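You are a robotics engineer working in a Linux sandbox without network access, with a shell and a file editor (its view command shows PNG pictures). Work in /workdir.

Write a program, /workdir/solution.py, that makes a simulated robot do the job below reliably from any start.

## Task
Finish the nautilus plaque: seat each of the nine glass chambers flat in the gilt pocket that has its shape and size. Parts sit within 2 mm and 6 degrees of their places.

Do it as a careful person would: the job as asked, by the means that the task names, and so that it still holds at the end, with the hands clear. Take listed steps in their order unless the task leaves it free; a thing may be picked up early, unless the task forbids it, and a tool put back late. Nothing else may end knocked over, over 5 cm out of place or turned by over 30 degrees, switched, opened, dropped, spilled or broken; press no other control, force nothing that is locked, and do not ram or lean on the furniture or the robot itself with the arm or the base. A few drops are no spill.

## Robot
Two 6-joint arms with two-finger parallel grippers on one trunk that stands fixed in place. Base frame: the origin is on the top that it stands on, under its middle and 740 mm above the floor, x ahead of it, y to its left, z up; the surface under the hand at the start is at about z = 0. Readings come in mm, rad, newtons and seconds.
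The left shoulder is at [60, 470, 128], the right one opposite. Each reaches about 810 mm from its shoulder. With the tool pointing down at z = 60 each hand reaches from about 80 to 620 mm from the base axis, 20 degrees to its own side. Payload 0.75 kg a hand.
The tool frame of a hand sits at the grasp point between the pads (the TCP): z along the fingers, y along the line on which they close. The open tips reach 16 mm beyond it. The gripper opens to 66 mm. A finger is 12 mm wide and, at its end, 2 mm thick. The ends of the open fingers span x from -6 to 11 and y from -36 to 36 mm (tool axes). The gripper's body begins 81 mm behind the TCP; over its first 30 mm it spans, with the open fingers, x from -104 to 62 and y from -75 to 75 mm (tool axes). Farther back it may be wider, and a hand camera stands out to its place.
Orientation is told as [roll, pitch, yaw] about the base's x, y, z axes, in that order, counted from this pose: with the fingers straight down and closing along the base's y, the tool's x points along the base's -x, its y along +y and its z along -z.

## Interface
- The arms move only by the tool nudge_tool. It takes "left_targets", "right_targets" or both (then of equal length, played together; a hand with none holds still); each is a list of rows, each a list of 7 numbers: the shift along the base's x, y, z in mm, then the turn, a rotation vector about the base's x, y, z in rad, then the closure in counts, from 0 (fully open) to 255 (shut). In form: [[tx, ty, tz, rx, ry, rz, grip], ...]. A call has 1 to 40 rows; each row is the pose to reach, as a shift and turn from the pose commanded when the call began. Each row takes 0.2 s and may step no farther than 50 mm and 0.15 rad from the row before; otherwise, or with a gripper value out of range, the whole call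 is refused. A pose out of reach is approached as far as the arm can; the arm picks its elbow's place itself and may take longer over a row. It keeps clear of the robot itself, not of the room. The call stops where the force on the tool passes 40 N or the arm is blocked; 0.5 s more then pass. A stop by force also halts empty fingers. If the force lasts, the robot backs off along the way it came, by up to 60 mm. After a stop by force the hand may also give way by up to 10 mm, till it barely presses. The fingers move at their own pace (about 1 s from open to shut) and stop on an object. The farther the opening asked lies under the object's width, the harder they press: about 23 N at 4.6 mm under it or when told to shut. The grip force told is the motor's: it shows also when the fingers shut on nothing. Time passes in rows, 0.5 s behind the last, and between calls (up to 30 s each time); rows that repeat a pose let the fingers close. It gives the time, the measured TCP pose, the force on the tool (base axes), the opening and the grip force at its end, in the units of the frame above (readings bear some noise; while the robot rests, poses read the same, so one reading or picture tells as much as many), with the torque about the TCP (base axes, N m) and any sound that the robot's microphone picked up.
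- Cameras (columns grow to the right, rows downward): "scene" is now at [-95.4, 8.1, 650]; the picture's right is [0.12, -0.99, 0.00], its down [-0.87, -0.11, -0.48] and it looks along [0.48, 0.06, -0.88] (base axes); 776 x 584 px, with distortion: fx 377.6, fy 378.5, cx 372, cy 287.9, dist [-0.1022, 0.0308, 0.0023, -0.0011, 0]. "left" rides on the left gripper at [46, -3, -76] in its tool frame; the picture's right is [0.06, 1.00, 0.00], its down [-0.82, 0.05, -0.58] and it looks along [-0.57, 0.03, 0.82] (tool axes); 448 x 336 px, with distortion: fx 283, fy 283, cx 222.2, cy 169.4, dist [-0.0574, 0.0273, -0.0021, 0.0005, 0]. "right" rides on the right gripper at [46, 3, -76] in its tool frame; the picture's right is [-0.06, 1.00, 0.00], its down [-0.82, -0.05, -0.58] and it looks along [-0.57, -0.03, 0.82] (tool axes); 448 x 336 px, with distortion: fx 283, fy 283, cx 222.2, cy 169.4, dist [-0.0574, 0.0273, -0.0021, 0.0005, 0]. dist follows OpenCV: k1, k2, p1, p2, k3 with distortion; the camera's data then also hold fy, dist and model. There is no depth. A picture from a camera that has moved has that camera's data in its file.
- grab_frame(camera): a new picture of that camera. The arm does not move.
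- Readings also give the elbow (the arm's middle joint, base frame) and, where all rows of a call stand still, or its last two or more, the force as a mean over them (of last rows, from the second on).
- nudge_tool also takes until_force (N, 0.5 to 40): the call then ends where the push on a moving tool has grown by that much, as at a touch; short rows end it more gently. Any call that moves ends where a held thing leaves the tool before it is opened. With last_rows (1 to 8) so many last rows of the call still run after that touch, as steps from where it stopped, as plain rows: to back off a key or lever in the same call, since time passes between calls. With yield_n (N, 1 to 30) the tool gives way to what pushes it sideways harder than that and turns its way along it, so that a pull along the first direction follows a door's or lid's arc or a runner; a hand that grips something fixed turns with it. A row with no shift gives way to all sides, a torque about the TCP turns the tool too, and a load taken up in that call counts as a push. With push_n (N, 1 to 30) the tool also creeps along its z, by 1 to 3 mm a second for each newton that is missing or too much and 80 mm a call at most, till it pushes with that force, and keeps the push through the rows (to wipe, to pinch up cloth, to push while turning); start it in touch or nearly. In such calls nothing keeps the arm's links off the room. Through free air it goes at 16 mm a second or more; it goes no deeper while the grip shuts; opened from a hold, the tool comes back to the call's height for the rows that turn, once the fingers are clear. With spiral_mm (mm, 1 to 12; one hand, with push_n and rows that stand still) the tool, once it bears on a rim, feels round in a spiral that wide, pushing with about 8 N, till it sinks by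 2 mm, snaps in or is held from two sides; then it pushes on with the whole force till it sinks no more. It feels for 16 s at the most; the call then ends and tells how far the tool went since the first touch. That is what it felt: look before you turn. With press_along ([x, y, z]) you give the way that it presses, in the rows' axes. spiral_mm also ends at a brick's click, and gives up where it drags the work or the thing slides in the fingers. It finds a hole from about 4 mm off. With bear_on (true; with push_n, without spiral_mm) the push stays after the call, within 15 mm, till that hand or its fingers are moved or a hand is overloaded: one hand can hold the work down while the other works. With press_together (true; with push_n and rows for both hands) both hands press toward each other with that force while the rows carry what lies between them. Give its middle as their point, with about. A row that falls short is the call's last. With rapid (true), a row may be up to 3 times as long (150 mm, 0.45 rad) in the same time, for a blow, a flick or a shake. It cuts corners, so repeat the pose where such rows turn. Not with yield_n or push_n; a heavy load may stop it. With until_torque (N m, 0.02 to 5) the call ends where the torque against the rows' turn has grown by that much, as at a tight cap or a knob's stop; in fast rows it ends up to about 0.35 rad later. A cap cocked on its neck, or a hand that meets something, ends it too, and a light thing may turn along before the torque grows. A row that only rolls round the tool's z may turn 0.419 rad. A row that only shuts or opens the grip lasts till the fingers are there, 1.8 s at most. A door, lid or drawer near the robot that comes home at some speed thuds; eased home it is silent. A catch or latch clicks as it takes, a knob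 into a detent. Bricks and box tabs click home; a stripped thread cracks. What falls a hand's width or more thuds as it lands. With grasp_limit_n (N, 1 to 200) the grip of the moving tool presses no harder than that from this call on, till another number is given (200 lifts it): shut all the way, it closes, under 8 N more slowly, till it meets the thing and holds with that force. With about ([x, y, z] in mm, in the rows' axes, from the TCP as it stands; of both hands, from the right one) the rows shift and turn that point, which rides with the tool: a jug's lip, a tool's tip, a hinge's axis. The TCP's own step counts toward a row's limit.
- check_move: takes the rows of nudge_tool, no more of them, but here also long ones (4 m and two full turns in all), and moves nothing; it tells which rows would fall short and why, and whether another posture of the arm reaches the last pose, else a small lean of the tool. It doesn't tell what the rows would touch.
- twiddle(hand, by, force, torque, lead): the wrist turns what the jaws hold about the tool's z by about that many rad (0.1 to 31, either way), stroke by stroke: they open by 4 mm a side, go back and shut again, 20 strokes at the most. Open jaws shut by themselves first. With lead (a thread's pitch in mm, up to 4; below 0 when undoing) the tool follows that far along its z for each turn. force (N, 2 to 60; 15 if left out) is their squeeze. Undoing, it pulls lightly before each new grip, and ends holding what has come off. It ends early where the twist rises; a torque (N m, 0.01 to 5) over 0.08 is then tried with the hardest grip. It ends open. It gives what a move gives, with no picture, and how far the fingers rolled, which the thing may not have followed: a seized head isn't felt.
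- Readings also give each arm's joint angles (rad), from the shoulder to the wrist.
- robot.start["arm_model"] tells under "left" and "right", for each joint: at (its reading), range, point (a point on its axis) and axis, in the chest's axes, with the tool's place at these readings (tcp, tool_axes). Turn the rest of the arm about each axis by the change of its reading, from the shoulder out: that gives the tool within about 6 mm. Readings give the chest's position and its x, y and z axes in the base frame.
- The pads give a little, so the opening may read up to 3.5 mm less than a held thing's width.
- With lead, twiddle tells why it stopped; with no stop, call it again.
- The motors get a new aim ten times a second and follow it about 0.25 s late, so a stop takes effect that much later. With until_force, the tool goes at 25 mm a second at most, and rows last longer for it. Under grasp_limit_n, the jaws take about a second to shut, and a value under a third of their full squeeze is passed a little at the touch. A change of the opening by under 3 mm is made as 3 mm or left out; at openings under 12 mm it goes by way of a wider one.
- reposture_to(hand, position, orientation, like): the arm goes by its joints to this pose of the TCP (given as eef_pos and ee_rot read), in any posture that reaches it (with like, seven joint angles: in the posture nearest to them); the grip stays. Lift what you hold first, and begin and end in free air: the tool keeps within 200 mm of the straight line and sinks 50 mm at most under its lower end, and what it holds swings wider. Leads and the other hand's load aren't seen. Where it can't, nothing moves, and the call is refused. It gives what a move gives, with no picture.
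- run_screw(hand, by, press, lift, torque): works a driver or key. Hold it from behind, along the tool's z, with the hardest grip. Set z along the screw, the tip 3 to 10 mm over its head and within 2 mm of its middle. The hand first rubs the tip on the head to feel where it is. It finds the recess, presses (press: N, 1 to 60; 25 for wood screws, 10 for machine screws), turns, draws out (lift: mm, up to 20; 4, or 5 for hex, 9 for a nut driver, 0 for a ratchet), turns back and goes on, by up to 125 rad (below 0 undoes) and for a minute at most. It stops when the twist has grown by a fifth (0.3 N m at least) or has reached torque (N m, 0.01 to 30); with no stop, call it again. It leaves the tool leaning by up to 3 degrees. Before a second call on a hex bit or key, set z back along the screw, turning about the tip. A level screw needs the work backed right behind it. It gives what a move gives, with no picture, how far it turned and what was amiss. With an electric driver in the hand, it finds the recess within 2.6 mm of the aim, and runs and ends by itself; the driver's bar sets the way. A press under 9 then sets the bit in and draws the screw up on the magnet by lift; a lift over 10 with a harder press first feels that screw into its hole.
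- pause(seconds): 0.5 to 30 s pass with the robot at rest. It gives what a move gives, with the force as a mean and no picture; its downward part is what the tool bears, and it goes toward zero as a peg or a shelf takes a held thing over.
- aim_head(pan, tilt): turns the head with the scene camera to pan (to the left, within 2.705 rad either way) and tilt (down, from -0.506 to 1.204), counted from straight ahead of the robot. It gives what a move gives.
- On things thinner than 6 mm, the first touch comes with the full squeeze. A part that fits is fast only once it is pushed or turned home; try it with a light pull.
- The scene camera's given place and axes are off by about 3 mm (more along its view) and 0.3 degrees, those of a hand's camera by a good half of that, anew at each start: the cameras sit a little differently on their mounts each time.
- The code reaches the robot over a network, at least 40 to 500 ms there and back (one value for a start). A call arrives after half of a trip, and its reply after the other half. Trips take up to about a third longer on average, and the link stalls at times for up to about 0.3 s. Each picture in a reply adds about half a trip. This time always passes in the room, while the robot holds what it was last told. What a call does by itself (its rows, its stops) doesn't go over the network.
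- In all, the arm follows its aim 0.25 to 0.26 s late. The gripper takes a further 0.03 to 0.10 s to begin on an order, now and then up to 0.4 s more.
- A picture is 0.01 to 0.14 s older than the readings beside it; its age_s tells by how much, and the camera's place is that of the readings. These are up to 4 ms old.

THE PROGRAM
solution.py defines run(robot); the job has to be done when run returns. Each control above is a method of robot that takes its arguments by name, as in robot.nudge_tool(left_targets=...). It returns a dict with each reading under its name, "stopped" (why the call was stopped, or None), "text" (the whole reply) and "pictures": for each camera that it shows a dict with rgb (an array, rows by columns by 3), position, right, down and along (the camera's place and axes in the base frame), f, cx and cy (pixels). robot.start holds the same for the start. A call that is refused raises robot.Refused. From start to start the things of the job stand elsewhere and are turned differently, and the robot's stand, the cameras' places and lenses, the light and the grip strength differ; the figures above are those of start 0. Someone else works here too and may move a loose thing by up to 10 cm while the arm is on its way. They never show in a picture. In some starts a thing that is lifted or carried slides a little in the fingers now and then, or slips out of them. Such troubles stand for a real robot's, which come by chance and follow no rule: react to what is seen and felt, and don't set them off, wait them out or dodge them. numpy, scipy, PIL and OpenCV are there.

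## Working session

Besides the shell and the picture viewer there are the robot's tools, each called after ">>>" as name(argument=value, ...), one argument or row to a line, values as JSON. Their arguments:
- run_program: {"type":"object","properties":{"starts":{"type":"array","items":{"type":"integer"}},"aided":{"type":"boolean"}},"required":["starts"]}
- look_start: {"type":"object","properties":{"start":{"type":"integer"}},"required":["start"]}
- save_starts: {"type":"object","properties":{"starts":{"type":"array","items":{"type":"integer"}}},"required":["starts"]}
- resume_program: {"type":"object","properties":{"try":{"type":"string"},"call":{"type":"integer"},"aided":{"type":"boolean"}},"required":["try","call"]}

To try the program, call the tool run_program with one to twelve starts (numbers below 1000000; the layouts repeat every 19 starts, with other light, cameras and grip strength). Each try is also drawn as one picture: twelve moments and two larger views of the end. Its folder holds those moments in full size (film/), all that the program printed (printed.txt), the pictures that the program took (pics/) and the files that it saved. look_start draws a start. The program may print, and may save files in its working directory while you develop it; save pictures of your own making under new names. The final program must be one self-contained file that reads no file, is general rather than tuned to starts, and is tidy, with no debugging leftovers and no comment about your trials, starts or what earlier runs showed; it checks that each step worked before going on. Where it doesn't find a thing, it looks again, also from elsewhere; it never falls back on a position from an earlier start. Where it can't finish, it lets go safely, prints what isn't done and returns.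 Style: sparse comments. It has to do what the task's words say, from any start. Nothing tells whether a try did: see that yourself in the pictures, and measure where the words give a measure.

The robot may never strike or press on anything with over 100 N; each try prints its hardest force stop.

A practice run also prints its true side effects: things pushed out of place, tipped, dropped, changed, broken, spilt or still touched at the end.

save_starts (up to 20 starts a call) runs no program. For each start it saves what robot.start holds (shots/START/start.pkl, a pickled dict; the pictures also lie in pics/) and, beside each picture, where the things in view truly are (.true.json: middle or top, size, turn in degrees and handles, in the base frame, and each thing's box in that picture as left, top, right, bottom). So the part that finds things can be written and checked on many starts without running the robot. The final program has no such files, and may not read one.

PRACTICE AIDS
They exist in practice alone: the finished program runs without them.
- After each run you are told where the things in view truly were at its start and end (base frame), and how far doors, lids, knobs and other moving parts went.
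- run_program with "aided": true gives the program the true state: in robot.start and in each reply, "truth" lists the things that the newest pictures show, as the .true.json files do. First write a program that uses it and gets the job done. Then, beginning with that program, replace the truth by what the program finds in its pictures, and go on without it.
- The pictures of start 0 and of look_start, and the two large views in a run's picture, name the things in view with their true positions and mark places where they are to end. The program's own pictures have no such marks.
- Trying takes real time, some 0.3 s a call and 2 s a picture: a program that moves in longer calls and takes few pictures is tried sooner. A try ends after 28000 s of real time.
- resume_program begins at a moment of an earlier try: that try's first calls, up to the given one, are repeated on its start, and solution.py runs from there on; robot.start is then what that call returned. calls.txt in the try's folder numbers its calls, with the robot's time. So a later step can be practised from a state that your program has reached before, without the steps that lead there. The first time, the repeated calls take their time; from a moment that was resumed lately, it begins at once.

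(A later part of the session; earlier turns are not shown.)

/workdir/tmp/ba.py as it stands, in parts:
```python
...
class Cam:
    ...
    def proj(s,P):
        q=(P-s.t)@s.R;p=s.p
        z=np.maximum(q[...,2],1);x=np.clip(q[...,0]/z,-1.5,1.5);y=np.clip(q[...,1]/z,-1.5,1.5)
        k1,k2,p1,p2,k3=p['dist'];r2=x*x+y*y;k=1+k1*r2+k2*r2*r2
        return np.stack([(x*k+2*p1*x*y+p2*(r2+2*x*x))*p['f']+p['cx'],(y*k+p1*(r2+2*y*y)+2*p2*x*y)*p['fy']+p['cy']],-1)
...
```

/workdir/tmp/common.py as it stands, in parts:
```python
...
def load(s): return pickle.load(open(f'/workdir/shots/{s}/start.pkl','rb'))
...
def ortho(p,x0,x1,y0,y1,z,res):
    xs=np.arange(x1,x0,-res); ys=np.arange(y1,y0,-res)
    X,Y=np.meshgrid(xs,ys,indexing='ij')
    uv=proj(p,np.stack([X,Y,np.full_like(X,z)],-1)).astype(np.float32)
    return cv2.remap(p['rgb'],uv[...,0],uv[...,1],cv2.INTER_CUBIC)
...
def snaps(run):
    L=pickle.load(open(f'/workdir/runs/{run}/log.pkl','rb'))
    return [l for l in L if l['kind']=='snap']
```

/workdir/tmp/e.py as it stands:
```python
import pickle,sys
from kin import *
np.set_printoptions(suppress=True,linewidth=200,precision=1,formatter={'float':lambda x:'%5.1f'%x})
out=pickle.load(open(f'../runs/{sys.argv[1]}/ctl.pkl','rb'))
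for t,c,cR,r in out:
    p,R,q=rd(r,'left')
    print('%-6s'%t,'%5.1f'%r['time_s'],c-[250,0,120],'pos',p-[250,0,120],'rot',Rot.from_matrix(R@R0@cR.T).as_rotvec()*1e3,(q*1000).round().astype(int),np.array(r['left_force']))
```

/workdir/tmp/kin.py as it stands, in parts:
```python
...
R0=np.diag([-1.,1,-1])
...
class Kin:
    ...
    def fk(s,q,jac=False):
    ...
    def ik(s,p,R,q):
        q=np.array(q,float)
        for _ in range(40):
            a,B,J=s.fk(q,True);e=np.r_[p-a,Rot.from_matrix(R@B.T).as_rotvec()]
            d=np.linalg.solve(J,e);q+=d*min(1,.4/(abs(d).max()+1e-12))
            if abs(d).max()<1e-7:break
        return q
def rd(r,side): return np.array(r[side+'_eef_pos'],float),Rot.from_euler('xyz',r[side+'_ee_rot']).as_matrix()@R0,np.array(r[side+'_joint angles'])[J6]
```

```bash
cd /workdir/tmp; python3 e.py 007_start0
```

```text
hold     5.4 [  0.0   0.0   0.0] pos [ -3.7   4.2  -1.1] rot [  7.6   0.9   1.2] [1190  541 1150   -2 1459  145] [ -5.3  12.4  -3.3]
hold     6.2 [  0.0   0.0   0.0] pos [ -3.7   4.0  -0.9] rot [  7.6   0.9   1.2] [1190  541 1150   -2 1459  145] [ -5.4  12.5  -3.1]
hold     7.0 [  0.0   0.0   0.0] pos [ -3.6   3.9  -0.9] rot [  7.6   0.9   1.2] [1190  541 1150   -2 1459  145] [ -4.7  10.6  -2.1]
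hold     7.9 [  0.0   0.0   0.0] pos [ -3.6   3.8  -0.9] rot [  7.6   0.9   1.2] [1190  541 1150   -2 1459  145] [ -4.6  10.3  -2.1]
hold     8.7 [  0.0   0.0   0.0] pos [ -3.6   3.8  -0.8] rot [  7.6   0.9   1.2] [1190  541 1148   -2 1459  145] [ -3.5  10.6  -2.3]
hold10  11.5 [  0.0   0.0   0.0] pos [ -3.5   3.6  -0.8] rot [  6.6   2.6   1.2] [1190  541 1148   -2 1459  145] [ -3.2   9.7  -1.5]
hold10  14.4 [  0.0   0.0   0.0] pos [ -3.5   3.4  -1.0] rot [  6.6   2.6   1.2] [1190  543 1147   -2 1459  145] [ -3.4   6.2  -0.9]
ax0+    15.3 [  0.5   0.0   0.0] pos [ -3.5   3.6  -1.9] rot [  7.1   1.8   0.2] [1190  545 1147   -2 1459  143] [ -4.7  11.2  -1.1]
ax0+    16.1 [  1.0   0.0   0.0] pos [ -3.2   2.6  -2.4] rot [  7.1   1.8   0.2] [1190  548 1141   -2 1461  143] [ -5.3  13.3  -2.7]
ax0+    16.9 [  1.5   0.0   0.0] pos [ -2.7   2.5  -3.0] rot [  8.8   2.8   0.2] [1190  550 1141   -2 1461  141] [ -5.4  13.0  -2.4]
ax0+    17.7 [  2.0   0.0   0.0] pos [ -1.3   3.1  -3.6] rot [ 10.7   1.5   0.2] [1187  552 1140   -2 1461  138] [ -4.9  12.2  -2.7]
ax0+    18.5 [  2.5   0.0   0.0] pos [ -0.8   1.8  -3.6] rot [  8.8   2.8  -1.8] [1187  555 1134   -2 1461  138] [ -5.6  13.3  -2.7]
ax0+    19.3 [  3.0   0.0   0.0] pos [  0.9   2.1  -3.6] rot [  8.8   2.8   0.2] [1185  557 1131   -2 1463  136] [ -5.1  13.7  -2.2]
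ax0+    20.1 [  3.5   0.0   0.0] pos [  1.0   2.1  -3.5] rot [  8.8   2.8   0.2] [1183  557 1129   -2 1463  136] [ -4.6  13.2  -2.9]
ax0+    21.0 [  4.0   0.0   0.0] pos [  1.1   2.0  -3.5] rot [  8.8   2.8   0.2] [1183  559 1129   -2 1464  136] [ -6.2  12.7  -2.5]
ax0+    21.8 [  4.5   0.0   0.0] pos [  1.3   2.0  -4.1] rot [  8.8   2.8  -1.8] [1183  560 1129   -2 1464  134] [ -5.0  12.5  -2.4]
ax0+    22.6 [  5.0   0.0   0.0] pos [  1.4   1.9  -4.1] rot [  8.8   2.8  -1.8] [1183  560 1127   -2 1464  134] [ -6.0  10.6  -2.2]
ax0-    23.4 [  4.5   0.0   0.0] pos [  1.4   1.7  -4.3] rot [  8.8   2.8  -1.8] [1183  560 1127   -2 1464  134] [ -3.9  10.7  -1.7]
ax0-    24.2 [  4.0   0.0   0.0] pos [  1.4   1.7  -4.2] rot [  8.8   2.8  -1.8] [1183  560 1127    0 1464  134] [ -3.9  10.4  -0.9]
ax0-    25.0 [  3.5   0.0   0.0] pos [  1.5   1.6  -4.2] rot [  8.8   2.8  -1.8] [1183  560 1127    0 1464  134] [ -4.9  12.2  -3.0]
ax0-    25.8 [  3.0   0.0   0.0] pos [  1.5   1.5  -4.2] rot [  8.8   2.8  -1.8] [1183  560 1126    0 1464  134] [ -3.0   8.0   0.0]
ax0-    26.6 [  2.5   0.0   0.0] pos [  1.5   1.5  -4.2] rot [  8.8   2.8  -1.8] [1183  560 1126    0 1464  134] [ -2.0   5.5  -0.3]
ax0-    27.5 [  2.0   0.0   0.0] pos [  1.5   1.4  -4.3] rot [  8.8   2.8  -1.8] [1183  560 1126    0 1464  134] [ -1.7   5.4   0.2]
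ax0-    28.3 [  1.5   0.0   0.0] pos [  1.5   1.4  -4.4] rot [  8.8   2.8   0.2] [1183  560 1126    0 1464  136] [  0.7  -2.0   2.1]
ax0-    29.1 [  1.0   0.0   0.0] pos [  1.4   1.4  -4.5] rot [  8.8   2.8   0.2] [1183  562 1126    0 1464  136] [  0.9  -2.0   1.7]
ax0-    29.9 [  0.5   0.0   0.0] pos [  1.0   1.3  -4.6] rot [  8.8   2.8   2.2] [1185  562 1127    0 1464  138] [  2.4  -5.5   2.6]
ax0-    30.7 [  0.0   0.0   0.0] pos [  0.6   1.4  -4.6] rot [  8.8   2.8   0.2] [1185  562 1127    0 1464  138] [  3.2  -5.6   3.4]
ax1+    31.6 [  0.0   0.5   0.0] pos [ -0.2   2.1  -7.4] rot [ 11.4   4.3   2.2] [1185  562 1136    0 1457  140] [  3.2  -9.0   2.3]
ax1+    32.4 [  0.0   1.0   0.0] pos [ -0.4   2.3  -9.1] rot [ 11.4   4.3   2.2] [1185  562 1143    0 1452  140] [  3.5 -10.3   2.4]
ax1+    33.2 [  0.0   1.5   0.0] pos [ -0.5   2.3  -9.1] rot [ 11.4   4.3   2.2] [1185  560 1143    0 1452  140] [  2.1  -6.4   0.1]
ax1+    34.1 [  0.0   2.0   0.0] pos [ -0.6   2.5  -9.3] rot [ 14.1   3.6   2.2] [1185  560 1145    0 1452  140] [  3.8 -11.1   2.6]
ax1+    34.9 [  0.0   2.5   0.0] pos [ -0.6   2.6  -9.4] rot [ 14.1   3.6   2.2] [1185  560 1145    0 1450  140] [  4.8 -10.4   1.8]
ax1+    35.7 [  0.0   3.0   0.0] pos [ -1.1   4.0 -12.0] rot [ 18.4   6.1   2.2] [1185  560 1154    0 1449  140] [  6.4 -13.0   0.8]
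ax1+    36.5 [  0.0   3.5   0.0] pos [ -1.1   4.1 -12.0] rot [ 18.4   6.1   2.2] [1185  560 1154    0 1449  140] [  5.3 -13.3   1.6]
ax1+    37.3 [  0.0   4.0   0.0] pos [ -1.2   4.4 -13.2] rot [ 20.2   7.1   2.2] [1185  560 1159    0 1445  140] [  6.1 -15.1   0.8]
ax1+    38.1 [  0.0   4.5   0.0] pos [ -1.6   5.4 -13.9] rot [ 23.3   7.7   2.1] [1185  559 1162    0 1445  140] [  6.3 -17.2   0.8]
ax1+    39.0 [  0.0   5.0   0.0] pos [ -1.6   5.5 -13.8] rot [ 23.3   7.7   2.1] [1185  559 1162   -2 1445  140] [  6.2 -16.0  -0.6]
ax1-    39.8 [  0.0   4.5   0.0] pos [ -1.6   5.5 -13.7] rot [ 20.5   8.4   2.2] [1185  559 1164   -2 1445  140] [  4.7 -13.3   0.0]
ax1-    40.6 [  0.0   4.0   0.0] pos [ -1.6   5.5 -13.6] rot [ 20.5   8.4   2.2] [1185  559 1164   -2 1443  140] [  5.7 -13.3   1.2]
ax1-    41.4 [  0.0   3.5   0.0] pos [ -1.6   5.5 -13.5] rot [ 20.5   8.4   2.2] [1185  557 1164   -2 1443  140] [  2.5  -5.0  -1.4]
ax1-    42.2 [  0.0   3.0   0.0] pos [ -1.6   5.4 -13.6] rot [ 20.5   8.4   2.2] [1185  557 1164   -2 1443  140] [  0.8  -1.1  -3.9]
ax1-    43.0 [  0.0   2.5   0.0] pos [ -1.4   5.4 -12.1] rot [ 19.7   7.9   1.2] [1185  557 1161   -2 1447  140] [ -1.3   3.2  -4.1]
ax1-    43.9 [  0.0   2.0   0.0] pos [ -1.3   5.3 -11.8] rot [ 19.7   7.9   1.2] [1185  557 1159   -2 1447  140] [  0.7  -0.4  -1.6]
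ax1-    44.7 [  0.0   1.5   0.0] pos [ -1.3   5.2 -11.6] rot [ 19.7   7.9   1.2] [1185  557 1159   -2 1447  140] [ -1.6   3.8  -4.2]
ax1-    45.5 [  0.0   1.0   0.0] pos [ -1.3   4.7 -11.1] rot [ 18.0   6.9   1.2] [1185  557 1157   -2 1447  140] [ -1.9   5.0  -3.5]
ax1-    46.3 [  0.0   0.5   0.0] pos [ -1.1   4.3 -10.4] rot [ 16.7   5.1   2.2] [1187  557 1155   -2 1449  140] [ -2.2   5.6  -4.6]
ax1-    47.1 [  0.0   0.0   0.0] pos [ -0.7   2.8  -7.9] rot [ 10.2   2.4   1.2] [1187  557 1147   -2 1450  140] [ -3.0  10.2  -3.5]
ax2+    47.9 [  0.0   0.0   0.5] pos [ -0.6   2.7  -7.8] rot [ 10.2   2.4   1.2] [1187  557 1145   -2 1450  140] [ -3.0   9.3  -2.1]
ax2+    48.8 [  0.0   0.0   1.0] pos [ -0.7   2.9  -7.6] rot [ 10.2   2.4   1.2] [1187  557 1145   -2 1452  140] [ -2.4   6.9  -4.1]
ax2+    49.6 [  0.0   0.0   1.5] pos [ -0.5   2.6  -5.7] rot [ 10.2   2.4   1.2] [1187  557 1138   -2 1459  140] [ -3.0  10.9  -3.7]
ax2+    50.4 [  0.0   0.0   2.0] pos [ -0.5   2.6  -5.5] rot [ 10.2   2.4   1.2] [1187  557 1138   -2 1459  140] [ -4.7   9.7  -2.6]
ax2+    51.2 [  0.0   0.0   2.5] pos [ -0.6   2.4  -5.4] rot [ 10.2   2.4   1.2] [1187  557 1138   -2 1459  141] [ -1.0   2.7  -2.0]
ax2+    52.0 [  0.0   0.0   3.0] pos [ -0.8   2.7  -5.4] rot [ 11.9   3.4   1.2] [1187  557 1138   -2 1461  141] [ -3.0   7.6  -3.0]
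ax2+    53.0 [  0.0   0.0   3.5] pos [ -0.8   2.6  -5.2] rot [ 11.9   3.4   1.2] [1187  557 1136   -2 1461  141] [ -2.3   6.7  -3.0]
ax2+    53.8 [  0.0   0.0   4.0] pos [ -0.8   2.4  -5.0] rot [ 11.9   3.4   1.2] [1187  557 1136   -2 1461  141] [ -2.0   4.8  -2.0]
ax2+    54.6 [  0.0   0.0   4.5] pos [ -0.9   2.4  -4.9] rot [ 11.9   3.4   1.2] [1187  557 1136   -2 1463  141] [ -0.1  -0.2  -1.5]
ax2+    55.4 [  0.0   0.0   5.0] pos [ -1.2   2.7  -4.8] rot [ 14.1   3.6   2.2] [1187  557 1136   -2 1464  141] [ -0.7   5.0  -2.0]
ax2-    56.2 [  0.0   0.0   4.5] pos [ -1.2   2.6  -4.7] rot [ 14.1   3.6   2.2] [1187  557 1136   -2 1464  141] [ -1.1   3.9  -3.0]
ax2-    57.0 [  0.0   0.0   4.0] pos [ -1.2   2.6  -4.5] rot [ 14.1   3.6   2.2] [1187  557 1134   -2 1464  141] [ -1.3   3.1  -2.4]
ax2-    57.8 [  0.0   0.0   3.5] pos [ -1.3   2.7  -4.3] rot [ 11.9   3.4   2.2] [1187  557 1134   -2 1464  141] [ -1.7   1.0  -1.1]
ax2-    58.6 [  0.0   0.0   3.0] pos [ -1.3   2.7  -4.3] rot [ 11.9   3.4   2.2] [1187  557 1134   -2 1464  141] [  0.1   2.6  -2.0]
ax2-    59.5 [  0.0   0.0   2.5] pos [ -1.3   2.6  -4.3] rot [ 11.9   3.4   2.2] [1187  557 1134   -2 1464  141] [  0.0   2.3  -0.8]
ax2-    60.3 [  0.0   0.0   2.0] pos [ -1.2   2.4  -4.3] rot [ 10.2   2.4   2.2] [1187  557 1134   -2 1463  141] [  1.1  -1.4   1.3]
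ax2-    61.1 [  0.0   0.0   1.5] pos [ -1.2   2.4  -4.3] rot [ 10.2   2.4   2.2] [1187  557 1134   -2 1463  141] [  1.2  -2.0   1.2]
ax2-    61.9 [  0.0   0.0   1.0] pos [ -1.2   2.4  -4.3] rot [ 10.2   2.4   2.2] [1187  557 1134   -2 1463  141] [  0.1   0.4   0.4]
ax2-    62.7 [  0.0   0.0   0.5] pos [ -1.0   1.9  -4.4] rot [  9.8   1.0   2.2] [1187  557 1134   -2 1461  141] [  1.1  -2.4   1.2]
ax2-    63.6 [  0.0   0.0   0.0] pos [ -1.0   1.9  -4.5] rot [  9.8   1.0   2.2] [1189  557 1134   -2 1461  141] [  0.4  -2.2   1.8]
down    65.4 [  0.0   0.0  -3.0] pos [ -0.8   1.7  -6.6] rot [  7.1   1.8   2.2] [1189  557 1141   -2 1450  141] [ -0.1  -0.7   1.7]
down    67.2 [  0.0   0.0  -6.0] pos [ -0.6   0.8  -8.2] rot [  2.7  -0.7   2.2] [1189  557 1147   -2 1440  141] [  1.3  -3.8   3.1]
down    69.0 [  0.0   0.0  -9.0] pos [ -0.2   0.2  -9.5] rot [ -0.7  -2.7   1.2] [1189  557 1150   -2 1433  141] [  0.8  -2.9   3.5]
down    70.9 [  0.0   0.0 -12.0] pos [ -0.8   1.0 -13.4] rot [  1.0  -1.7   1.2] [1189  557 1162   -2 1422  141] [  1.2  -3.5   3.8]
down    72.7 [  0.0   0.0 -15.0] pos [ -0.7   0.8 -16.1] rot [ -0.7  -2.7   1.2] [1189  559 1171   -2 1412  141] [  1.7  -3.6   4.2]
down    74.5 [  0.0   0.0 -18.0] pos [ -0.6   1.2 -18.6] rot [  1.0  -1.7   1.2] [1189  559 1178   -2 1405  141] [  1.6  -2.9   3.8]
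downF   75.3 [  0.0   0.0 -21.0] pos [ -0.9   1.3 -21.1] rot [ -0.7  -2.7   1.2] [1189  559 1185   -2 1396  141] [  1.4  -2.6   3.2]
downF   76.3 [  0.0   0.0 -24.0] pos [ -0.6   0.7 -24.5] rot [ -0.7  -2.7   1.2] [1189  564 1190   -2 1386  141] [  0.3  -0.8   3.6]
downF   77.1 [  0.0   0.0 -27.0] pos [ -1.0   1.6 -27.4] rot [  1.0  -1.7   1.2] [1189  564 1201   -2 1379  141] [  1.7  -2.0   3.7]
downF   77.9 [  0.0   0.0 -30.0] pos [ -1.1   1.7 -30.8] rot [ -0.7  -2.7   1.2] [1189  564 1210   -2 1367  141] [  1.1  -3.3   3.9]
downF   78.7 [  0.0   0.0 -33.0] pos [ -1.0   1.5 -31.4] rot [ -3.8  -3.4   2.2] [1189  565 1213   -2 1361  143] [  0.8  -1.7   4.1]
downF   79.5 [  0.0   0.0 -36.0] pos [ -1.2   1.9 -35.3] rot [ -2.1  -2.4   2.2] [1189  565 1222   -2 1349  141] [  0.4  -1.3   4.4]
```

```bash
cd /workdir/tmp; cat > f.py <<'E'
from ba import *
from kin import *
np.set_printoptions(suppress=True,linewidth=200,precision=2)
g,cams,ps=pickle.load(open('ba.pkl','rb'))
V=[s for s in snaps('003_start0')[2:] if s['cam']=='left']+snaps('004_start0')[36:45]
K=Kin(load(0),'left');D=[]
for s,(R,t) in list(zip(V,cams))[:16]:
    p,Rt,q=rd(s['last'],'left');c=Cam(s['reply']['pictures']['left'])
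    D.append((p,Rt,q,c,R,t+[248,-5,0]))
p,Rt,q,c,R,t=D[0];print('mount',Rt.T@(c.t-p),(Rt.T@c.R).round(4))
def pred(x,d):
    p,Rt,q,c,R,t=d
    a,A,J=K.fk(q,True);dq=x[:6].copy()
    dq[1]+=x[12]*(J[2,1]/400+1);dq[2]+=x[13]*(J[2,2]/300+1)
    b,B=K.fk(q+dq);Q=B@A.T
    return b+Q@(c.t-a)+B@x[6:9],Q@c.R@Rot.from_rotvec(x[9:12]).as_matrix()
def F(x,pri=True):
    r=[]
    for d in D:
        t,R=pred(x,d);r.append(np.r_[(t-d[5]),np.degrees(Rot.from_matrix(R@d[4].T).as_rotvec())])
    r=np.array(r)
    return np.r_[(r/[.4,.4,.4,.15,.15,.15]).ravel(),x/np.r_[.02,.02,.02,.04,.05,.08,[2]*3,[.004]*3,.01,.01]] if pri else r
r=least_squares(F,np.zeros(14));print(np.degrees(r.x[:6]),r.x[6:9],np.degrees(r.x[9:]));print(F(r.x,False))
E
python3 f.py; cat > g.py <<'E'
from common import *
np.set_printoptions(suppress=True,linewidth=220,precision=2)
A=[]
for s in range(19):
    p=load(s)['pictures']['scene'];T=json.load(open(f'../shots/{s}/pics/000_scene.true.json'))['things']
    def col(P,r=1):
        u,v=proj(p,P).round().astype(int);return np.median(p['rgb'][v-r:v+r+1,u-r:u+r+1].reshape(-1,3),0)
    row=[col(np.array(t['centre'])+[0,0,8]) for t in T if t['name'].endswith('chamber')]
    if len(row)<9: print(s,'hidden');continue
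    o=ortho(p,100,420,-400,400,0,2);row.append(np.median(o.reshape(-1,3),0))
    row+=[col([400,0,0],8),col([248,245,8],8)]
    A.append(row)
A=np.array(A);L=np.log(A+1);c=np.stack([L[...,0]-L[...,1],L[...,2]-L[...,1],L[...,1]],-1)
for k in range(12): print(k,np.median(A[:,k],0),'raw',np.median(c[:,k],0),c[:,k].std(0),'norm',np.median(c[:,k]-c[:,9],0),(c[:,k]-c[:,9]).std(0))
E
python3 g.py
```

```text
mount [ 45.25  -3.43 -76.3 ] [[ 0.06 -0.82 -0.57]
 [ 1.    0.05  0.04]
 [-0.   -0.57  0.82]]
[ 0.96  0.51 -0.37 -2.28 -0.43 -3.77] [ 0.37  0.24 -0.01] [-0.19  0.21  0.16  0.09 -0.18]
[[ 0.53 -0.15  0.14  0.05  0.11  0.07]
 [-0.05 -0.06 -0.14 -0.01 -0.   -0.  ]
 [-0.21 -0.11 -0.33 -0.01 -0.03 -0.03]
 [-0.29 -0.15 -0.    0.02 -0.05 -0.01]
 [ 0.23 -0.12  0.03 -0.06  0.04  0.03]
 [ 0.22 -0.05  0.08 -0.03  0.1   0.05]
 [ 0.17  0.14 -0.39 -0.17  0.11  0.02]
 [ 0.74  0.43  0.16 -0.18  0.19 -0.15]
 [-0.22  0.34  0.25 -0.01 -0.1   0.05]
 [-0.47  0.22  0.09 -0.01 -0.1  -0.01]
 [-0.11 -0.09 -0.09 -0.03 -0.01  0.04]
 [-0.18 -0.02 -0.   -0.02 -0.04 -0.01]
 [ 0.08  0.2  -0.04  0.05 -0.07 -0.01]
 [-0.16 -0.2   0.11  0.07 -0.14  0.01]
 [-0.11 -0.83 -0.09  0.26  0.03 -0.02]
 [ 0.05  0.5   0.16 -0.03  0.15 -0.11]]
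0 [ 51. 120. 117.] raw [-0.8  -0.05  4.8 ] [0.18 0.05 0.1 ] norm [-0.94  0.28 -0.27] [0.18 0.03 0.07]
1 [ 52. 134. 125.] raw [-0.98 -0.06  4.91] [0.34 0.07 0.31] norm [-1.15  0.27 -0.14] [0.35 0.05 0.3 ]
2 [ 76. 176. 169.] raw [-0.82 -0.06  5.18] [0.13 0.04 0.12] norm [-0.96  0.28  0.14] [0.13 0.02 0.05]
3 [ 79. 160. 197.] raw [-0.71  0.17  5.08] [0.15 0.06 0.18] norm [-0.89  0.53  0.06] [0.14 0.05 0.11]
4 [145. 209. 238.] raw [-0.39  0.09  5.35] [0.08 0.05 0.1 ] norm [-0.57  0.44  0.31] [0.06 0.05 0.07]
5 [127. 203. 161.] raw [-0.49 -0.23  5.32] [0.06 0.04 0.12] norm [-0.64  0.1   0.29] [0.04 0.02 0.07]
6 [179. 220. 175.] raw [-0.21 -0.21  5.4 ] [0.06 0.04 0.08] norm [-0.37  0.11  0.35] [0.03 0.03 0.06]
7 [218. 219. 204.] raw [-0.03 -0.06  5.39] [0.05 0.04 0.11] norm [-0.19  0.27  0.36] [0.02 0.03 0.09]
8 [204. 158.  90.] raw [ 0.26 -0.57  5.07] [0.04 0.09 0.12] norm [ 0.11 -0.26  0.  ] [0.02 0.08 0.08]
9 [183. 150. 112.] raw [ 0.16 -0.33  5.02] [0.05 0.04 0.1 ] norm [0. 0. 0.] [0. 0. 0.]
10 [169. 125.  85.] raw [ 0.29 -0.44  4.84] [0.05 0.05 0.11] norm [ 0.13 -0.13 -0.18] [0.02 0.02 0.04]
11 [201. 176. 133.] raw [ 0.13 -0.28  5.18] [0.05 0.05 0.11] norm [-0.03  0.06  0.1 ] [0.02 0.04 0.05]
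```

```bash
cd /workdir/tmp; cat > h.py <<'E'
from common import *
from kin import *
np.set_printoptions(suppress=True,linewidth=200,precision=2)
K=Kin(load(0),'left');D=[]
out=[(c,cR,r) for t,c,cR,r in pickle.load(open('../runs/007_start0/ctl.pkl','rb'))]
n1=len(out)
L=pickle.load(open('../runs/004_start0/log.pkl','rb'))
out+=[(l['cp'],l['cR'],l['reply']) for l in L if l['kind']=='go' and l['side']=='left'][:47]
L=pickle.load(open('../runs/003_start0/log.pkl','rb'))
out+=[(l['cp'],l['cR'],l['reply']) for l in L if l['kind']=='go' and l['side']=='left']
for c,cR,r in out:
    p,R,q=rd(r,'left');qc=K.ik(c,cR@R0,q);qr=K.ik(p,R,q);J=K.fk(q,True)[2]
    tau=J.T@np.r_[np.array(r['left_force'])/1000,r['left_torque']]
    D.append(np.r_[(qc-qr)*1000,tau,J[2,1],J[2,2],J[2,4]])
D=np.array(D)
for j in range(6):
    for nm,d in (('small',D[:n1]),('big',D[n1:])):
        A=np.c_[d[:,6+j],np.ones(len(d))];x=np.linalg.lstsq(A,d[:,j],rcond=None)[0]
        print(j,nm,'mrad/Nm,off',x,'res',(A@x-d[:,j]).std().round(2),'tau pct',np.percentile(d[:,6+j],[0,5,25,50,75,95,100]),'lag',np.percentile(d[:,j],[0,50,100]))
print(D[n1+6:n1+30,:12])
E
python3 h.py
```

```text
0 small mrad/Nm,off [-1.63 -1.76] res 1.83 tau pct [-0.64 -0.49 -0.21 -0.03  0.12  0.35  0.76] lag [-6.17 -1.39  1.84]
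0 big mrad/Nm,off [-12.28  -3.05] res 7.0 tau pct [-0.63 -0.26 -0.12 -0.01  0.13  0.34  0.38] lag [-18.63  -2.81  12.84]
1 small mrad/Nm,off [ 0.52 -1.42] res 8.81 tau pct [-2.04 -1.81 -0.74  0.52  1.2   1.79  2.17] lag [-22.51  -1.15  14.81]
1 big mrad/Nm,off [-1.47 -1.58] res 10.42 tau pct [-2.04 -1.42 -0.15  0.12  0.55  1.21  2.25] lag [-23.76  -1.74  17.75]
2 small mrad/Nm,off [ -1.83 -16.85] res 4.98 tau pct [-4.45 -3.65 -1.47  1.15  2.88  3.86  3.94] lag [-29.33 -17.54  -5.29]
2 big mrad/Nm,off [-2.61 -4.99] res 8.95 tau pct [-3.97 -2.99 -2.   -1.21  2.54  3.54  4.08] lag [-27.63  -2.36  15.5 ]
3 small mrad/Nm,off [-0.2   1.24] res 0.74 tau pct [-0.26 -0.2  -0.08 -0.02  0.04  0.18  0.29] lag [-0.11  1.29  2.69]
3 big mrad/Nm,off [2.24 2.33] res 10.23 tau pct [-0.26 -0.19 -0.05  0.02  0.12  0.21  0.33] lag [-16.24   5.2   18.41]
4 small mrad/Nm,off [-0.25  8.79] res 4.1 tau pct [-3.4  -2.62 -0.46  0.45  1.87  2.58  2.66] lag [ 2.46  7.54 18.23]
4 big mrad/Nm,off [ 1.1 -5.1] res 10.97 tau pct [-2.86 -1.77 -1.29 -0.16  1.26  2.33  2.77] lag [-31.98  -4.02  14.4 ]
5 small mrad/Nm,off [-25.88  -2.99] res 1.72 tau pct [-0.07 -0.05 -0.02 -0.    0.01  0.04  0.06] lag [-6.47 -3.21  1.57]
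5 big mrad/Nm,off [-97.01  -2.76] res 10.23 tau pct [-0.11 -0.08 -0.03  0.    0.03  0.06  0.08] lag [-24.74  -3.95  23.34]
[[ -4.87  -1.66   0.38   3.85   0.14  -5.26   0.02   0.08  -2.    -0.05  -1.06  -0.  ]
 [-15.72   8.09  -7.62  15.87 -14.47 -22.41  -0.09   0.67   2.92   0.04   1.76   0.01]
 [ -8.7   -3.01  13.61   8.25 -28.43  -7.56   0.14  -0.76  -0.52  -0.08   0.26  -0.08]
 [-13.31   0.62  -2.46  14.73 -12.55 -20.55   0.12   0.4    2.38   0.06   1.12   0.03]
 [  2.19  11.28 -20.34  -1.16  14.27  -4.18   0.13   0.5    2.95   0.11   1.5    0.06]
 [  1.19 -10.04  -1.21 -11.11  -5.37  10.27   0.01   0.3   -2.53  -0.08  -1.66  -0.03]
 [ 12.84 -12.43   1.39 -15.81 -12.2   13.22  -0.2    0.2   -1.83  -0.22  -1.13  -0.06]
 [  0.61  -0.61  -7.67  -8.88  -0.91  11.37   0.02  -0.02  -2.83   0.22  -1.47  -0.01]
 [ -6.06  12.75 -23.23   9.9   10.68 -13.75  -0.03   0.74   3.23   0.06   1.5   -0.02]
 [-17.61 -11.77  -1.07  16.68  -2.36 -21.9    0.2    0.12  -1.77   0.18  -1.29   0.04]
 [-11.18  -0.51   7.74  15.27 -21.25  -9.6   -0.1   -1.33  -1.66  -0.01  -0.15   0.02]
 [-13.6    9.77 -11.59  18.41  -5.28 -22.83  -0.04   0.05   1.61   0.09   0.94   0.08]
 [  4.28  12.14 -20.15  -4.39   8.78  -0.48  -0.07   0.31   2.54   0.12   1.3    0.03]
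 [  2.06  -9.99  -1.76 -11.34  -4.64   8.41   0.35  -0.01  -2.52   0.17  -1.4    0.02]
 [  9.64 -14.74   5.61 -13.24 -18.24   8.87  -0.19   0.15  -1.57   0.01  -1.31   0.06]
 [  0.96  -1.74  -3.74  -7.8   -4.5   12.55   0.14   0.16  -2.63   0.2   -1.59  -0.09]
 [  3.05  11.57 -18.34   4.06  10.19   0.88  -0.18   0.75   3.3   -0.05   1.49  -0.02]
 [-11.08   2.77  -2.19  13.26  -1.6   -4.77   0.22  -0.37  -2.62   0.33  -1.78   0.06]
 [-14.3    6.     8.94  14.56 -25.97 -18.4    0.18  -0.54  -0.77   0.13   0.02  -0.01]
 [-17.53  15.04  -8.37  14.14  -6.13 -24.74   0.15  -0.23  -0.19   0.25   0.35   0.03]
 [ -2.15  17.75 -14.84  -1.27  -2.95  -8.37  -0.19   0.53   2.6   -0.02   0.98   0.02]
 [  3.42   0.31   5.03  -9.66 -14.87  13.99   0.1   -0.1   -2.26  -0.04  -1.35  -0.04]
 [ 11.34  -3.42   7.24 -12.87 -20.77  14.35  -0.02  -0.42  -1.82   0.13  -0.75   0.04]
 [ 10.29   8.25  -2.42 -12.87 -12.83  21.9   -0.03  -0.19  -2.     0.1   -0.94  -0.11]]
```

```bash
cd /workdir; cat > tmp/mot.py <<'E'
import numpy as np, pickle
from scipy.spatial.transform import Rotation as Rot
from kin import *
PLAY=np.array([4,13,6,3,3,2])*1e-3
LOG=[]
def rz(a,pitch=0,roll=0): return (Rot.from_euler('z',a,degrees=True)*Rot.from_euler('y',pitch,degrees=True)*Rot.from_euler('x',roll,degrees=True)).as_matrix()@R0
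class Arm:
    def __init__(s,robot,side):
        s.r=robot;s.side=side;s.K=Kin(robot.start,side);s.lag=np.zeros(6);s.grip=0;s.take(robot.start)
    def take(s,r):
        s.last=r;p,R,q=rd(r,s.side);a,_,J=s.K.fk(q,True);J=J[:3]
        s.q=q+J.T@np.linalg.solve(J@J.T+np.eye(3)*1e2,p-a);s.p,s.R=s.K.fk(s.q)
    def ik(s,p,R):
        q=s.K.ik(p,R,s.q);q[5]=(q[5]+np.pi)%(2*np.pi)-np.pi;return q
    def send(s,qs,**kw):
        q0=s.q.copy();c0=s.q+s.lag;p0,Ra=s.K.fk(c0);rows=[]
        for q in qs:
            p,R=s.K.fk(q);rows.append([*map(float,p-p0),*map(float,Rot.from_matrix(R@Ra.T).as_rotvec()),s.grip])
        r=s.r.nudge_tool(**{s.side+'_targets':rows},**kw);s.take(r)
        LOG.append(dict(kind='send',side=s.side,q0=q0,c0=c0,c1=qs[-1],q1=s.q.copy(),raw=rd(r,s.side)[2],n=len(qs),rows=rows,reply={k:v for k,v in r.items() if k not in('truth','text')}))
        s.lag=np.clip(qs[-1]-s.q,-1.3*PLAY,1.3*PLAY)
    def go(s,p,R):
        q=s.ik(p,R)
        parts=int(abs(q-s.q).max()/2)+1;qa=s.q.copy()
        for k in range(1,parts+1):
            qb=qa+(q-qa)*k/parts;c0=s.q+s.lag;c1=qb+np.sign(qb-s.q)*PLAY*.7
            n=int(max(np.linalg.norm(s.K.fk(c1)[0]-s.K.fk(c0)[0])/35,abs(c1-c0)[1:].sum()/.16+abs(c1-c0)[0]/.3))+1
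            while True:
                P=[s.K.fk(c0+(c1-c0)*i/n) for i in range(n+1)]
                if all(np.linalg.norm(a[0]-b[0])<45 and Rot.from_matrix(a[1]@b[1].T).magnitude()<.14 for a,b in zip(P,P[1:])): break
                n+=1
            s.send([c0+(c1-c0)*min(i,n)/n for i in range(1,n+2)])
    def fine(s,p,R,gain=.8,wrist=False):
        dq=s.ik(p,R)-s.q
        tol=np.array([.7,1,1,1.5,1.5,2])*1e-3
        if wrist:
            _,_,J=s.K.fk(s.q,True);e=np.r_[p-s.p,Rot.from_matrix(R@s.R.T).as_rotvec()]
            W=np.array([1,1,.1,10,10,60.]);A=(J*W[:,None])[:,3:];dq=np.r_[0,0,0,np.linalg.lstsq(A,e*W,rcond=None)[0]]
        move=abs(dq)>tol
        lag=np.where(move,np.sign(dq)*np.maximum(PLAY*gain,s.lag*np.sign(dq)),s.lag*.6)
        c0=s.q+s.lag;c1=s.q+dq*move+lag
        s.send([(c0+c1)/2,c1,c1])
    def err(s,p,R): return np.r_[s.p-p,np.degrees(Rot.from_matrix(s.R@R.T).as_rotvec())]
    def snap(s,cam=None,**tag):
        r=s.r.grab_frame(camera=cam or s.side);c=cam or s.side
        LOG.append(dict(kind='snap',side=s.side,cam=c,tag=tag,pic=r['pictures'][c],truth=r.get('truth'),q=s.q.copy(),width=s.last[s.side+'_width']))
def dump(robot): pickle.dump((robot.start,LOG),open('log.pkl','wb'))
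E
(cat tmp/kin.py; grep -v '^from kin' tmp/mot.py) > solution.py; cat >> solution.py <<'E'
def run(robot):
    np.set_printoptions(suppress=True,linewidth=250,precision=1,formatter={'float':lambda x:'%4.1f'%x})
    rng=np.random.default_rng(1)
    r=robot.check_move(left_targets=[[-80,-560,-250,0,0,0,0],[-80,-700,-250,0,0,0,0]]);print(r)
    for side,sg in (('left',1),('right',-1)):
        A=Arm(robot,side)
        A.go(np.array([280,sg*250,180.]),rz(-45*sg))
        for i in range(8):
            p=np.array([250,0,100])+rng.uniform(-1,1,3)*[50,30,5];R=rz(rng.uniform(-150,30)*sg)
            A.go(p+[0,0,15],R);A.go(p,R);E=[A.err(p,R)]
            for k in range(5):
                A.fine(p,R,wrist=i%2 and k>1);E.append(A.err(p,R))
            print(side[0],i%2,*[e[:3] for e in E],E[-1][3:])
        A.go(np.array([280,sg*250,180.]),rz(-45*sg))
        A.go(np.array([330,sg*450,200.]),rz(0))
    dump(robot)
E
```

```text
(no output)
```

>>> run_program(
  starts=[20,22],
  aided=true,
)

```text
start 20: the program ran to its end; ended at 216 s after 123 calls; force stops 0; side effects: none; picture: runs/008_start20/film.png
truly, at the start (base frame, mm): teal glass chamber middle [229.0, 117.0, 6.0], turned -166.0 degrees; teal glass chamber middle [199.0, -161.0, 16.0], turned 115.0 degrees; teal glass chamber middle [213.0, 321.0, 16.0], turned 17.0 degrees; blue glass chamber middle [295.0, -223.0, 16.0], turned 176.0 degrees; blue glass chamber middle [346.0, 140.0, 14.0], turned -11.0 degrees; green glass chamber middle [325.0, -330.0, 16.0], turned -56.0 degrees; green glass chamber middle [266.0, 198.0, 16.0], turned 161.0 degrees; white glass chamber middle [197.0, -340.0, 16.0], turned -60.0 degrees; brown glass chamber middle [320.0, 289.0, 16.0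], turned -101.0 degrees; right glass chamber board middle [248.0, -255.0, 4.0], turned -90.0 degrees; left glass chamber board middle [252.0, 249.0, 4.0], turned -92.0 degrees
truly, at the end (base frame, mm): teal glass chamber middle [229.0, 117.0, 6.0], turned -166.0 degrees; teal glass chamber middle [199.0, -161.0, 16.0], turned 115.0 degrees; teal glass chamber middle [213.0, 321.0, 16.0], turned 17.0 degrees; blue glass chamber middle [295.0, -223.0, 16.0], turned 176.0 degrees; blue glass chamber middle [346.0, 140.0, 14.0], turned -11.0 degrees; green glass chamber middle [325.0, -330.0, 16.0], turned -56.0 degrees; green glass chamber middle [266.0, 198.0, 16.0], turned 161.0 degrees; white glass chamber middle [197.0, -340.0, 16.0], turned -60.0 degrees; brown glass chamber middle [320.0, 289.0, 16.0], turned -101.0 degrees; right glass chamber board middle [248.0, -255.0, 4.0], turned -90.0 degrees; left glass chamber board middle [252.0, 249.0, 4.0], turned -92.0 degrees
, 52.0, 16.0], 'yaw': -60.0, 'tilt': 0, 'foot_top_z': [8.0, 24.0]}, {'name': 'brown glass chamber', 'centre': [320.0, 289.0, 16.0], 'size': [66.0, 52.0, 16.0], 'yaw': -101.0, 'tilt': 0, 'foot_top_z': [8.0, 24.0]}, {'name': 'right glass chamber board', 'centre': [248.0, -255.0, 4.0], 'size': [230.0, 180.0, 8.0], 'yaw': -90.0, 'tilt': 0, 'foot_top_z': [0.0, 8.0]}, {'name': 'left glass chamber board', 'centre': [252.0, 249.0, 4.0], 'size': [230.0, 180.0, 8.0], 'yaw': -92.0, 'tilt': 0, 'foot_top_z': [0.0, 8.0]}], 'pictures': {}}
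l 0 [-2.4  2.2 -4.2] [-0.7  1.1 -2.0] [ 0.9  1.1 -1.2] [ 0.2  0.6 -1.0] [ 0.3 -0.3 -0.7] [ 0.0  0.2 -1.2] [ 0.1 -0.0 -0.2]
l 1 [ 0.8 -1.9 -3.1] [ 0.2  0.7 -8.5] [ 0.2 -1.2 -1.3] [ 0.1 -1.1 -0.8] [ 0.1  0.1 -1.2] [ 0.1  0.6 -1.5] [ 0.3 -0.3  0.2]
l 0 [-0.2 -0.4  3.3] [-1.8 -0.2 -0.5] [ 0.7 -1.0  0.8] [-1.3 -0.2 -1.0] [-1.3 -0.2 -0.6] [ 0.6  0.2 -0.3] [-0.1  0.4 -0.0]
l 1 [ 0.4 -0.1  0.2] [ 0.7  0.1 -0.0] [-0.4 -0.4  0.2] [-0.3 -0.4  0.3] [-0.2 -0.4  0.4] [-0.2 -0.4  0.4] [-0.1 -0.2  0.1]
l 0 [ 0.6  0.0  1.3] [ 0.4 -0.3  0.6] [ 0.3 -0.1 -0.0] [-0.2 -0.1 -0.2] [ 0.3 -0.1 -0.5] [-0.1  0.1 -0.4] [ 0.0  0.0 -0.0]
l 1 [-0.4 -0.6 -11.2] [ 0.6 -0.4 -5.0] [-1.0 -0.3  0.3] [-1.0  0.1 -0.5] [-0.2  0.3 -0.2] [-0.0 -0.2  0.1] [-0.0 -0.5  0.1]
l 0 [ 3.7  0.6 -1.2] [-0.2  0.4  0.7] [-0.1  0.3  1.4] [-0.6  0.0  1.0] [-0.3  0.9 -0.6] [ 0.4 -0.5  1.1] [ 0.1 -0.1 -0.1]
l 1 [ 0.7  1.3  1.2] [-0.4  1.0 -2.4] [ 0.3 -0.3  0.3] [ 0.4 -0.4  0.8] [ 0.6 -0.2  1.0] [-0.3  0.1  0.8] [ 0.1 -0.1  0.1]
r 0 [-1.0  0.2  0.7] [-0.4  0.4 -2.0] [ 0.2 -1.3 -5.1] [-1.9 -1.1 -4.8] [ 0.3 -0.2 -1.7] [-0.9  1.0  0.2] [ 0.1  0.1 -0.1]
r 1 [ 0.5 -0.8 -2.6] [-0.2  0.5 -0.3] [ 1.4 -0.0  0.0] [ 0.7  0.2  0.0] [-0.1 -0.4 -0.6] [ 0.0 -0.0 -0.8] [ 0.3  0.5  0.2]
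r 0 [-0.2  0.8 -0.3] [-0.0 -0.1 -1.5] [-0.2 -0.6 -0.8] [-1.1  0.0 -0.4] [ 0.2 -0.2 -0.3] [ 0.2 -0.1 -0.3] [ 0.1  0.1  0.1]
r 1 [-0.3  0.5 -1.2] [-0.9 -0.6 -0.0] [ 0.2 -0.8 -0.3] [-0.6 -0.7 -0.2] [-0.3 -0.3 -0.1] [-0.2 -0.2 -0.0] [ 0.4 -0.0 -0.1]
r 0 [ 0.5  0.5  1.1] [ 0.5  0.4  0.8] [-0.4 -1.6  0.5] [-0.3  0.0 -0.4] [ 0.3  1.0  0.6] [-0.2  0.2 -0.7] [ 0.2 -0.1  0.0]
r 1 [ 4.0  0.8 -6.9] [-0.1  0.5 -7.7] [-1.1 -1.1 -5.4] [-1.1 -1.1 -5.2] [ 1.3  1.1 -5.1] [ 0.2  0.2 -5.0] [-0.0  0.1  0.0]
r 0 [-0.2  2.3 -1.5] [-1.1 -0.1 -8.5] [ 0.4 -0.4 -2.6] [-1.5  0.9  0.5] [-0.6  1.3  2.2] [-0.0 -0.8  2.6] [ 0.1 -0.2 -0.1]
r 1 [-2.5  1.0  0.3] [-0.1 -0.5 -0.7] [-1.7  0.3 -0.2] [-0.8  0.3 -0.2] [ 0.5 -0.0  0.2] [ 0.2  0.5 -0.2] [-0.2 -0.8 -0.0]

start 22: the program ran to its end; ended at 186 s after 123 calls; force stops 0; side effects: none; picture: runs/008_start22/film.png
truly, at the start (base frame, mm): teal glass chamber middle [180.0, 268.0, 16.0], turned 177.0 degrees; teal glass chamber middle [218.0, -233.0, 16.0], turned 169.0 degrees; teal glass chamber middle [308.0, 171.0, 16.0], turned 37.0 degrees; blue glass chamber middle [298.0, -251.0, 16.0], turned 178.0 degrees; blue glass chamber middle [161.0, 336.0, 16.0], turned 50.0 degrees; green glass chamber middle [349.0, -307.0, 13.0], turned 99.0 degrees; green glass chamber middle [334.0, 234.0, 16.0], turned -87.0 degrees; white glass chamber middle [208.0, -360.0, 16.0], turned -80.0 degrees; brown glass chamber middle [330.0, 361.0, 16.0], turned 110.0 degrees; right glass chamber board middle [248.0, -255.0, 4.0], turned -90.0 degrees; left glass chamber board middle [248.0, 245.0, 4.0], turned -90.0 degrees
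truly, at the end (base frame, mm): teal glass chamber middle [180.0, 268.0, 16.0], turned 177.0 degrees; teal glass chamber middle [218.0, -233.0, 16.0], turned 169.0 degrees; teal glass chamber middle [308.0, 171.0, 16.0], turned 37.0 degrees; blue glass chamber middle [298.0, -251.0, 16.0], turned 178.0 degrees; blue glass chamber middle [161.0, 336.0, 16.0], turned 50.0 degrees; green glass chamber middle [349.0, -307.0, 13.0], turned 99.0 degrees; green glass chamber middle [334.0, 234.0, 16.0], turned -87.0 degrees; white glass chamber middle [208.0, -360.0, 16.0], turned -80.0 degrees; brown glass chamber middle [330.0, 361.0, 16.0], turned 110.0 degrees; right glass chamber board middle [248.0, -255.0, 4.0], turned -90.0 degrees; left glass chamber board middle [248.0, 245.0, 4.0], turned -90.0 degrees
0, 52.0, 16.0], 'yaw': -80.0, 'tilt': 0, 'foot_top_z': [8.0, 24.0]}, {'name': 'brown glass chamber', 'centre': [330.0, 361.0, 16.0], 'size': [66.0, 52.0, 16.0], 'yaw': 110.0, 'tilt': 0, 'foot_top_z': [8.0, 24.0]}, {'name': 'right glass chamber board', 'centre': [248.0, -255.0, 4.0], 'size': [230.0, 180.0, 8.0], 'yaw': -90.0, 'tilt': 0, 'foot_top_z': [0.0, 8.0]}, {'name': 'left glass chamber board', 'centre': [248.0, 245.0, 4.0], 'size': [230.0, 180.0, 8.0], 'yaw': -90.0, 'tilt': 0, 'foot_top_z': [0.0, 8.0]}], 'pictures': {}}
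l 0 [-1.9 -1.7 -3.6] [-0.7  1.1 -7.9] [ 0.2  0.6 -3.4] [-0.1  0.2 -1.5] [-0.4  0.3  1.6] [ 0.2  0.5  2.0] [-0.1 -0.2  0.2]
l 1 [ 0.2 -1.8 -3.4] [ 0.5 -0.5 -5.6] [-0.6  0.8 -2.3] [-0.5  0.7 -2.1] [-0.3 -0.3 -1.7] [-0.3 -0.4 -1.7] [-0.1 -0.1 -0.2]
l 0 [ 0.0 -1.7  2.5] [-0.8  0.8 -3.7] [-0.7  1.1 -1.3] [ 0.0  0.4 -0.8] [ 0.5 -0.8 -0.6] [ 0.0  0.1 -0.5] [ 0.0  0.0 -0.1]
l 1 [-1.4 -0.0 -0.9] [-0.5  0.1 -0.3] [ 0.7 -0.6  0.1] [-0.2 -0.9  0.2] [-0.3  0.2  0.2] [-0.3  0.3  0.2] [-0.1  0.2  0.0]
l 0 [ 0.3  0.6  2.4] [ 0.3  0.2  0.1] [-0.3  0.5 -1.7] [ 0.2  0.8 -1.3] [ 0.1  0.6 -1.2] [-1.7 -0.7 -0.2] [-0.1  0.4 -0.1]
l 1 [-0.7 -1.8 -6.6] [ 0.9 -0.7 -6.4] [-1.3 -0.4  0.7] [-0.7 -0.0 -1.0] [ 0.3  0.7 -0.9] [ 0.3 -0.3 -0.9] [-0.2 -0.1  0.1]
l 0 [ 3.4  2.5 -1.1] [-0.7  0.3 -0.8] [ 1.5  1.5 -0.4] [ 2.1 -1.2  2.4] [-0.3 -0.3  1.3] [-0.8  0.2 -0.8] [ 0.2  0.1  0.1]
l 1 [-0.6  0.4  3.5] [ 0.0  0.0  0.0] [ 0.2  0.0 -1.3] [-0.3  0.1 -1.4] [-0.4  0.5 -1.4] [-0.3  0.4 -1.3] [ 0.1  0.2  0.1]
r 0 [-0.9 -0.0 -4.3] [ 0.3 -1.1 -4.0] [-0.6  1.2 -0.9] [-0.7  1.0 -0.5] [ 0.8  0.1 -0.0] [-1.3  1.6  2.9] [ 0.3 -0.1 -0.1]
r 1 [ 2.5 -1.3 -2.8] [ 0.3 -0.4 -1.0] [ 0.2  0.4  1.1] [-0.1  0.4  1.5] [-0.5 -0.8  0.5] [-0.6 -0.7  0.8] [ 0.1  0.1 -0.4]
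r 0 [-0.0  1.0 -1.5] [ 0.7  0.2 -2.1] [-1.2  0.5 -1.9] [-1.1 -0.5 -1.5] [-0.5 -0.5  1.0] [ 0.1  1.2  0.7] [ 0.4 -0.2  0.1]
r 1 [ 0.7  2.0  0.1] [-0.6 -0.1  0.5] [ 0.0 -1.4 -0.8] [-0.3  0.9  1.5] [ 0.5  0.0  1.5] [-0.1 -0.1  1.8] [ 0.5  0.3  0.1]
r 0 [-0.4 -0.4  1.8] [-0.4 -0.7 -1.8] [-0.6 -0.4 -1.7] [ 0.3 -0.3 -0.5] [ 0.3 -0.3 -0.2] [ 0.5 -0.3  0.6] [ 0.0 -0.1  0.0]
r 1 [ 2.5  1.0 -7.3] [ 0.0 -1.5 -12.0] [ 0.2  0.1 -1.9] [ 0.9  0.7 -1.7] [-0.6  0.4 -1.4] [ 0.1 -1.0 -2.9] [-0.3  0.1 -0.0]
r 0 [ 0.3  0.5 -6.5] [-0.9  0.4 -3.8] [-0.3 -0.6 -1.3] [-0.6  1.7  5.3] [ 1.2  1.5  0.5] [ 0.6  0.5 -0.7] [ 0.1 -0.4  0.2]
r 1 [-1.3  1.9  1.1] [-1.0  0.3 -1.8] [ 0.7  0.2  0.2] [ 0.1  0.2  0.7] [ 0.1  0.3  0.8] [ 0.1  0.2  0.8] [ 0.3  0.7  0.0]
```

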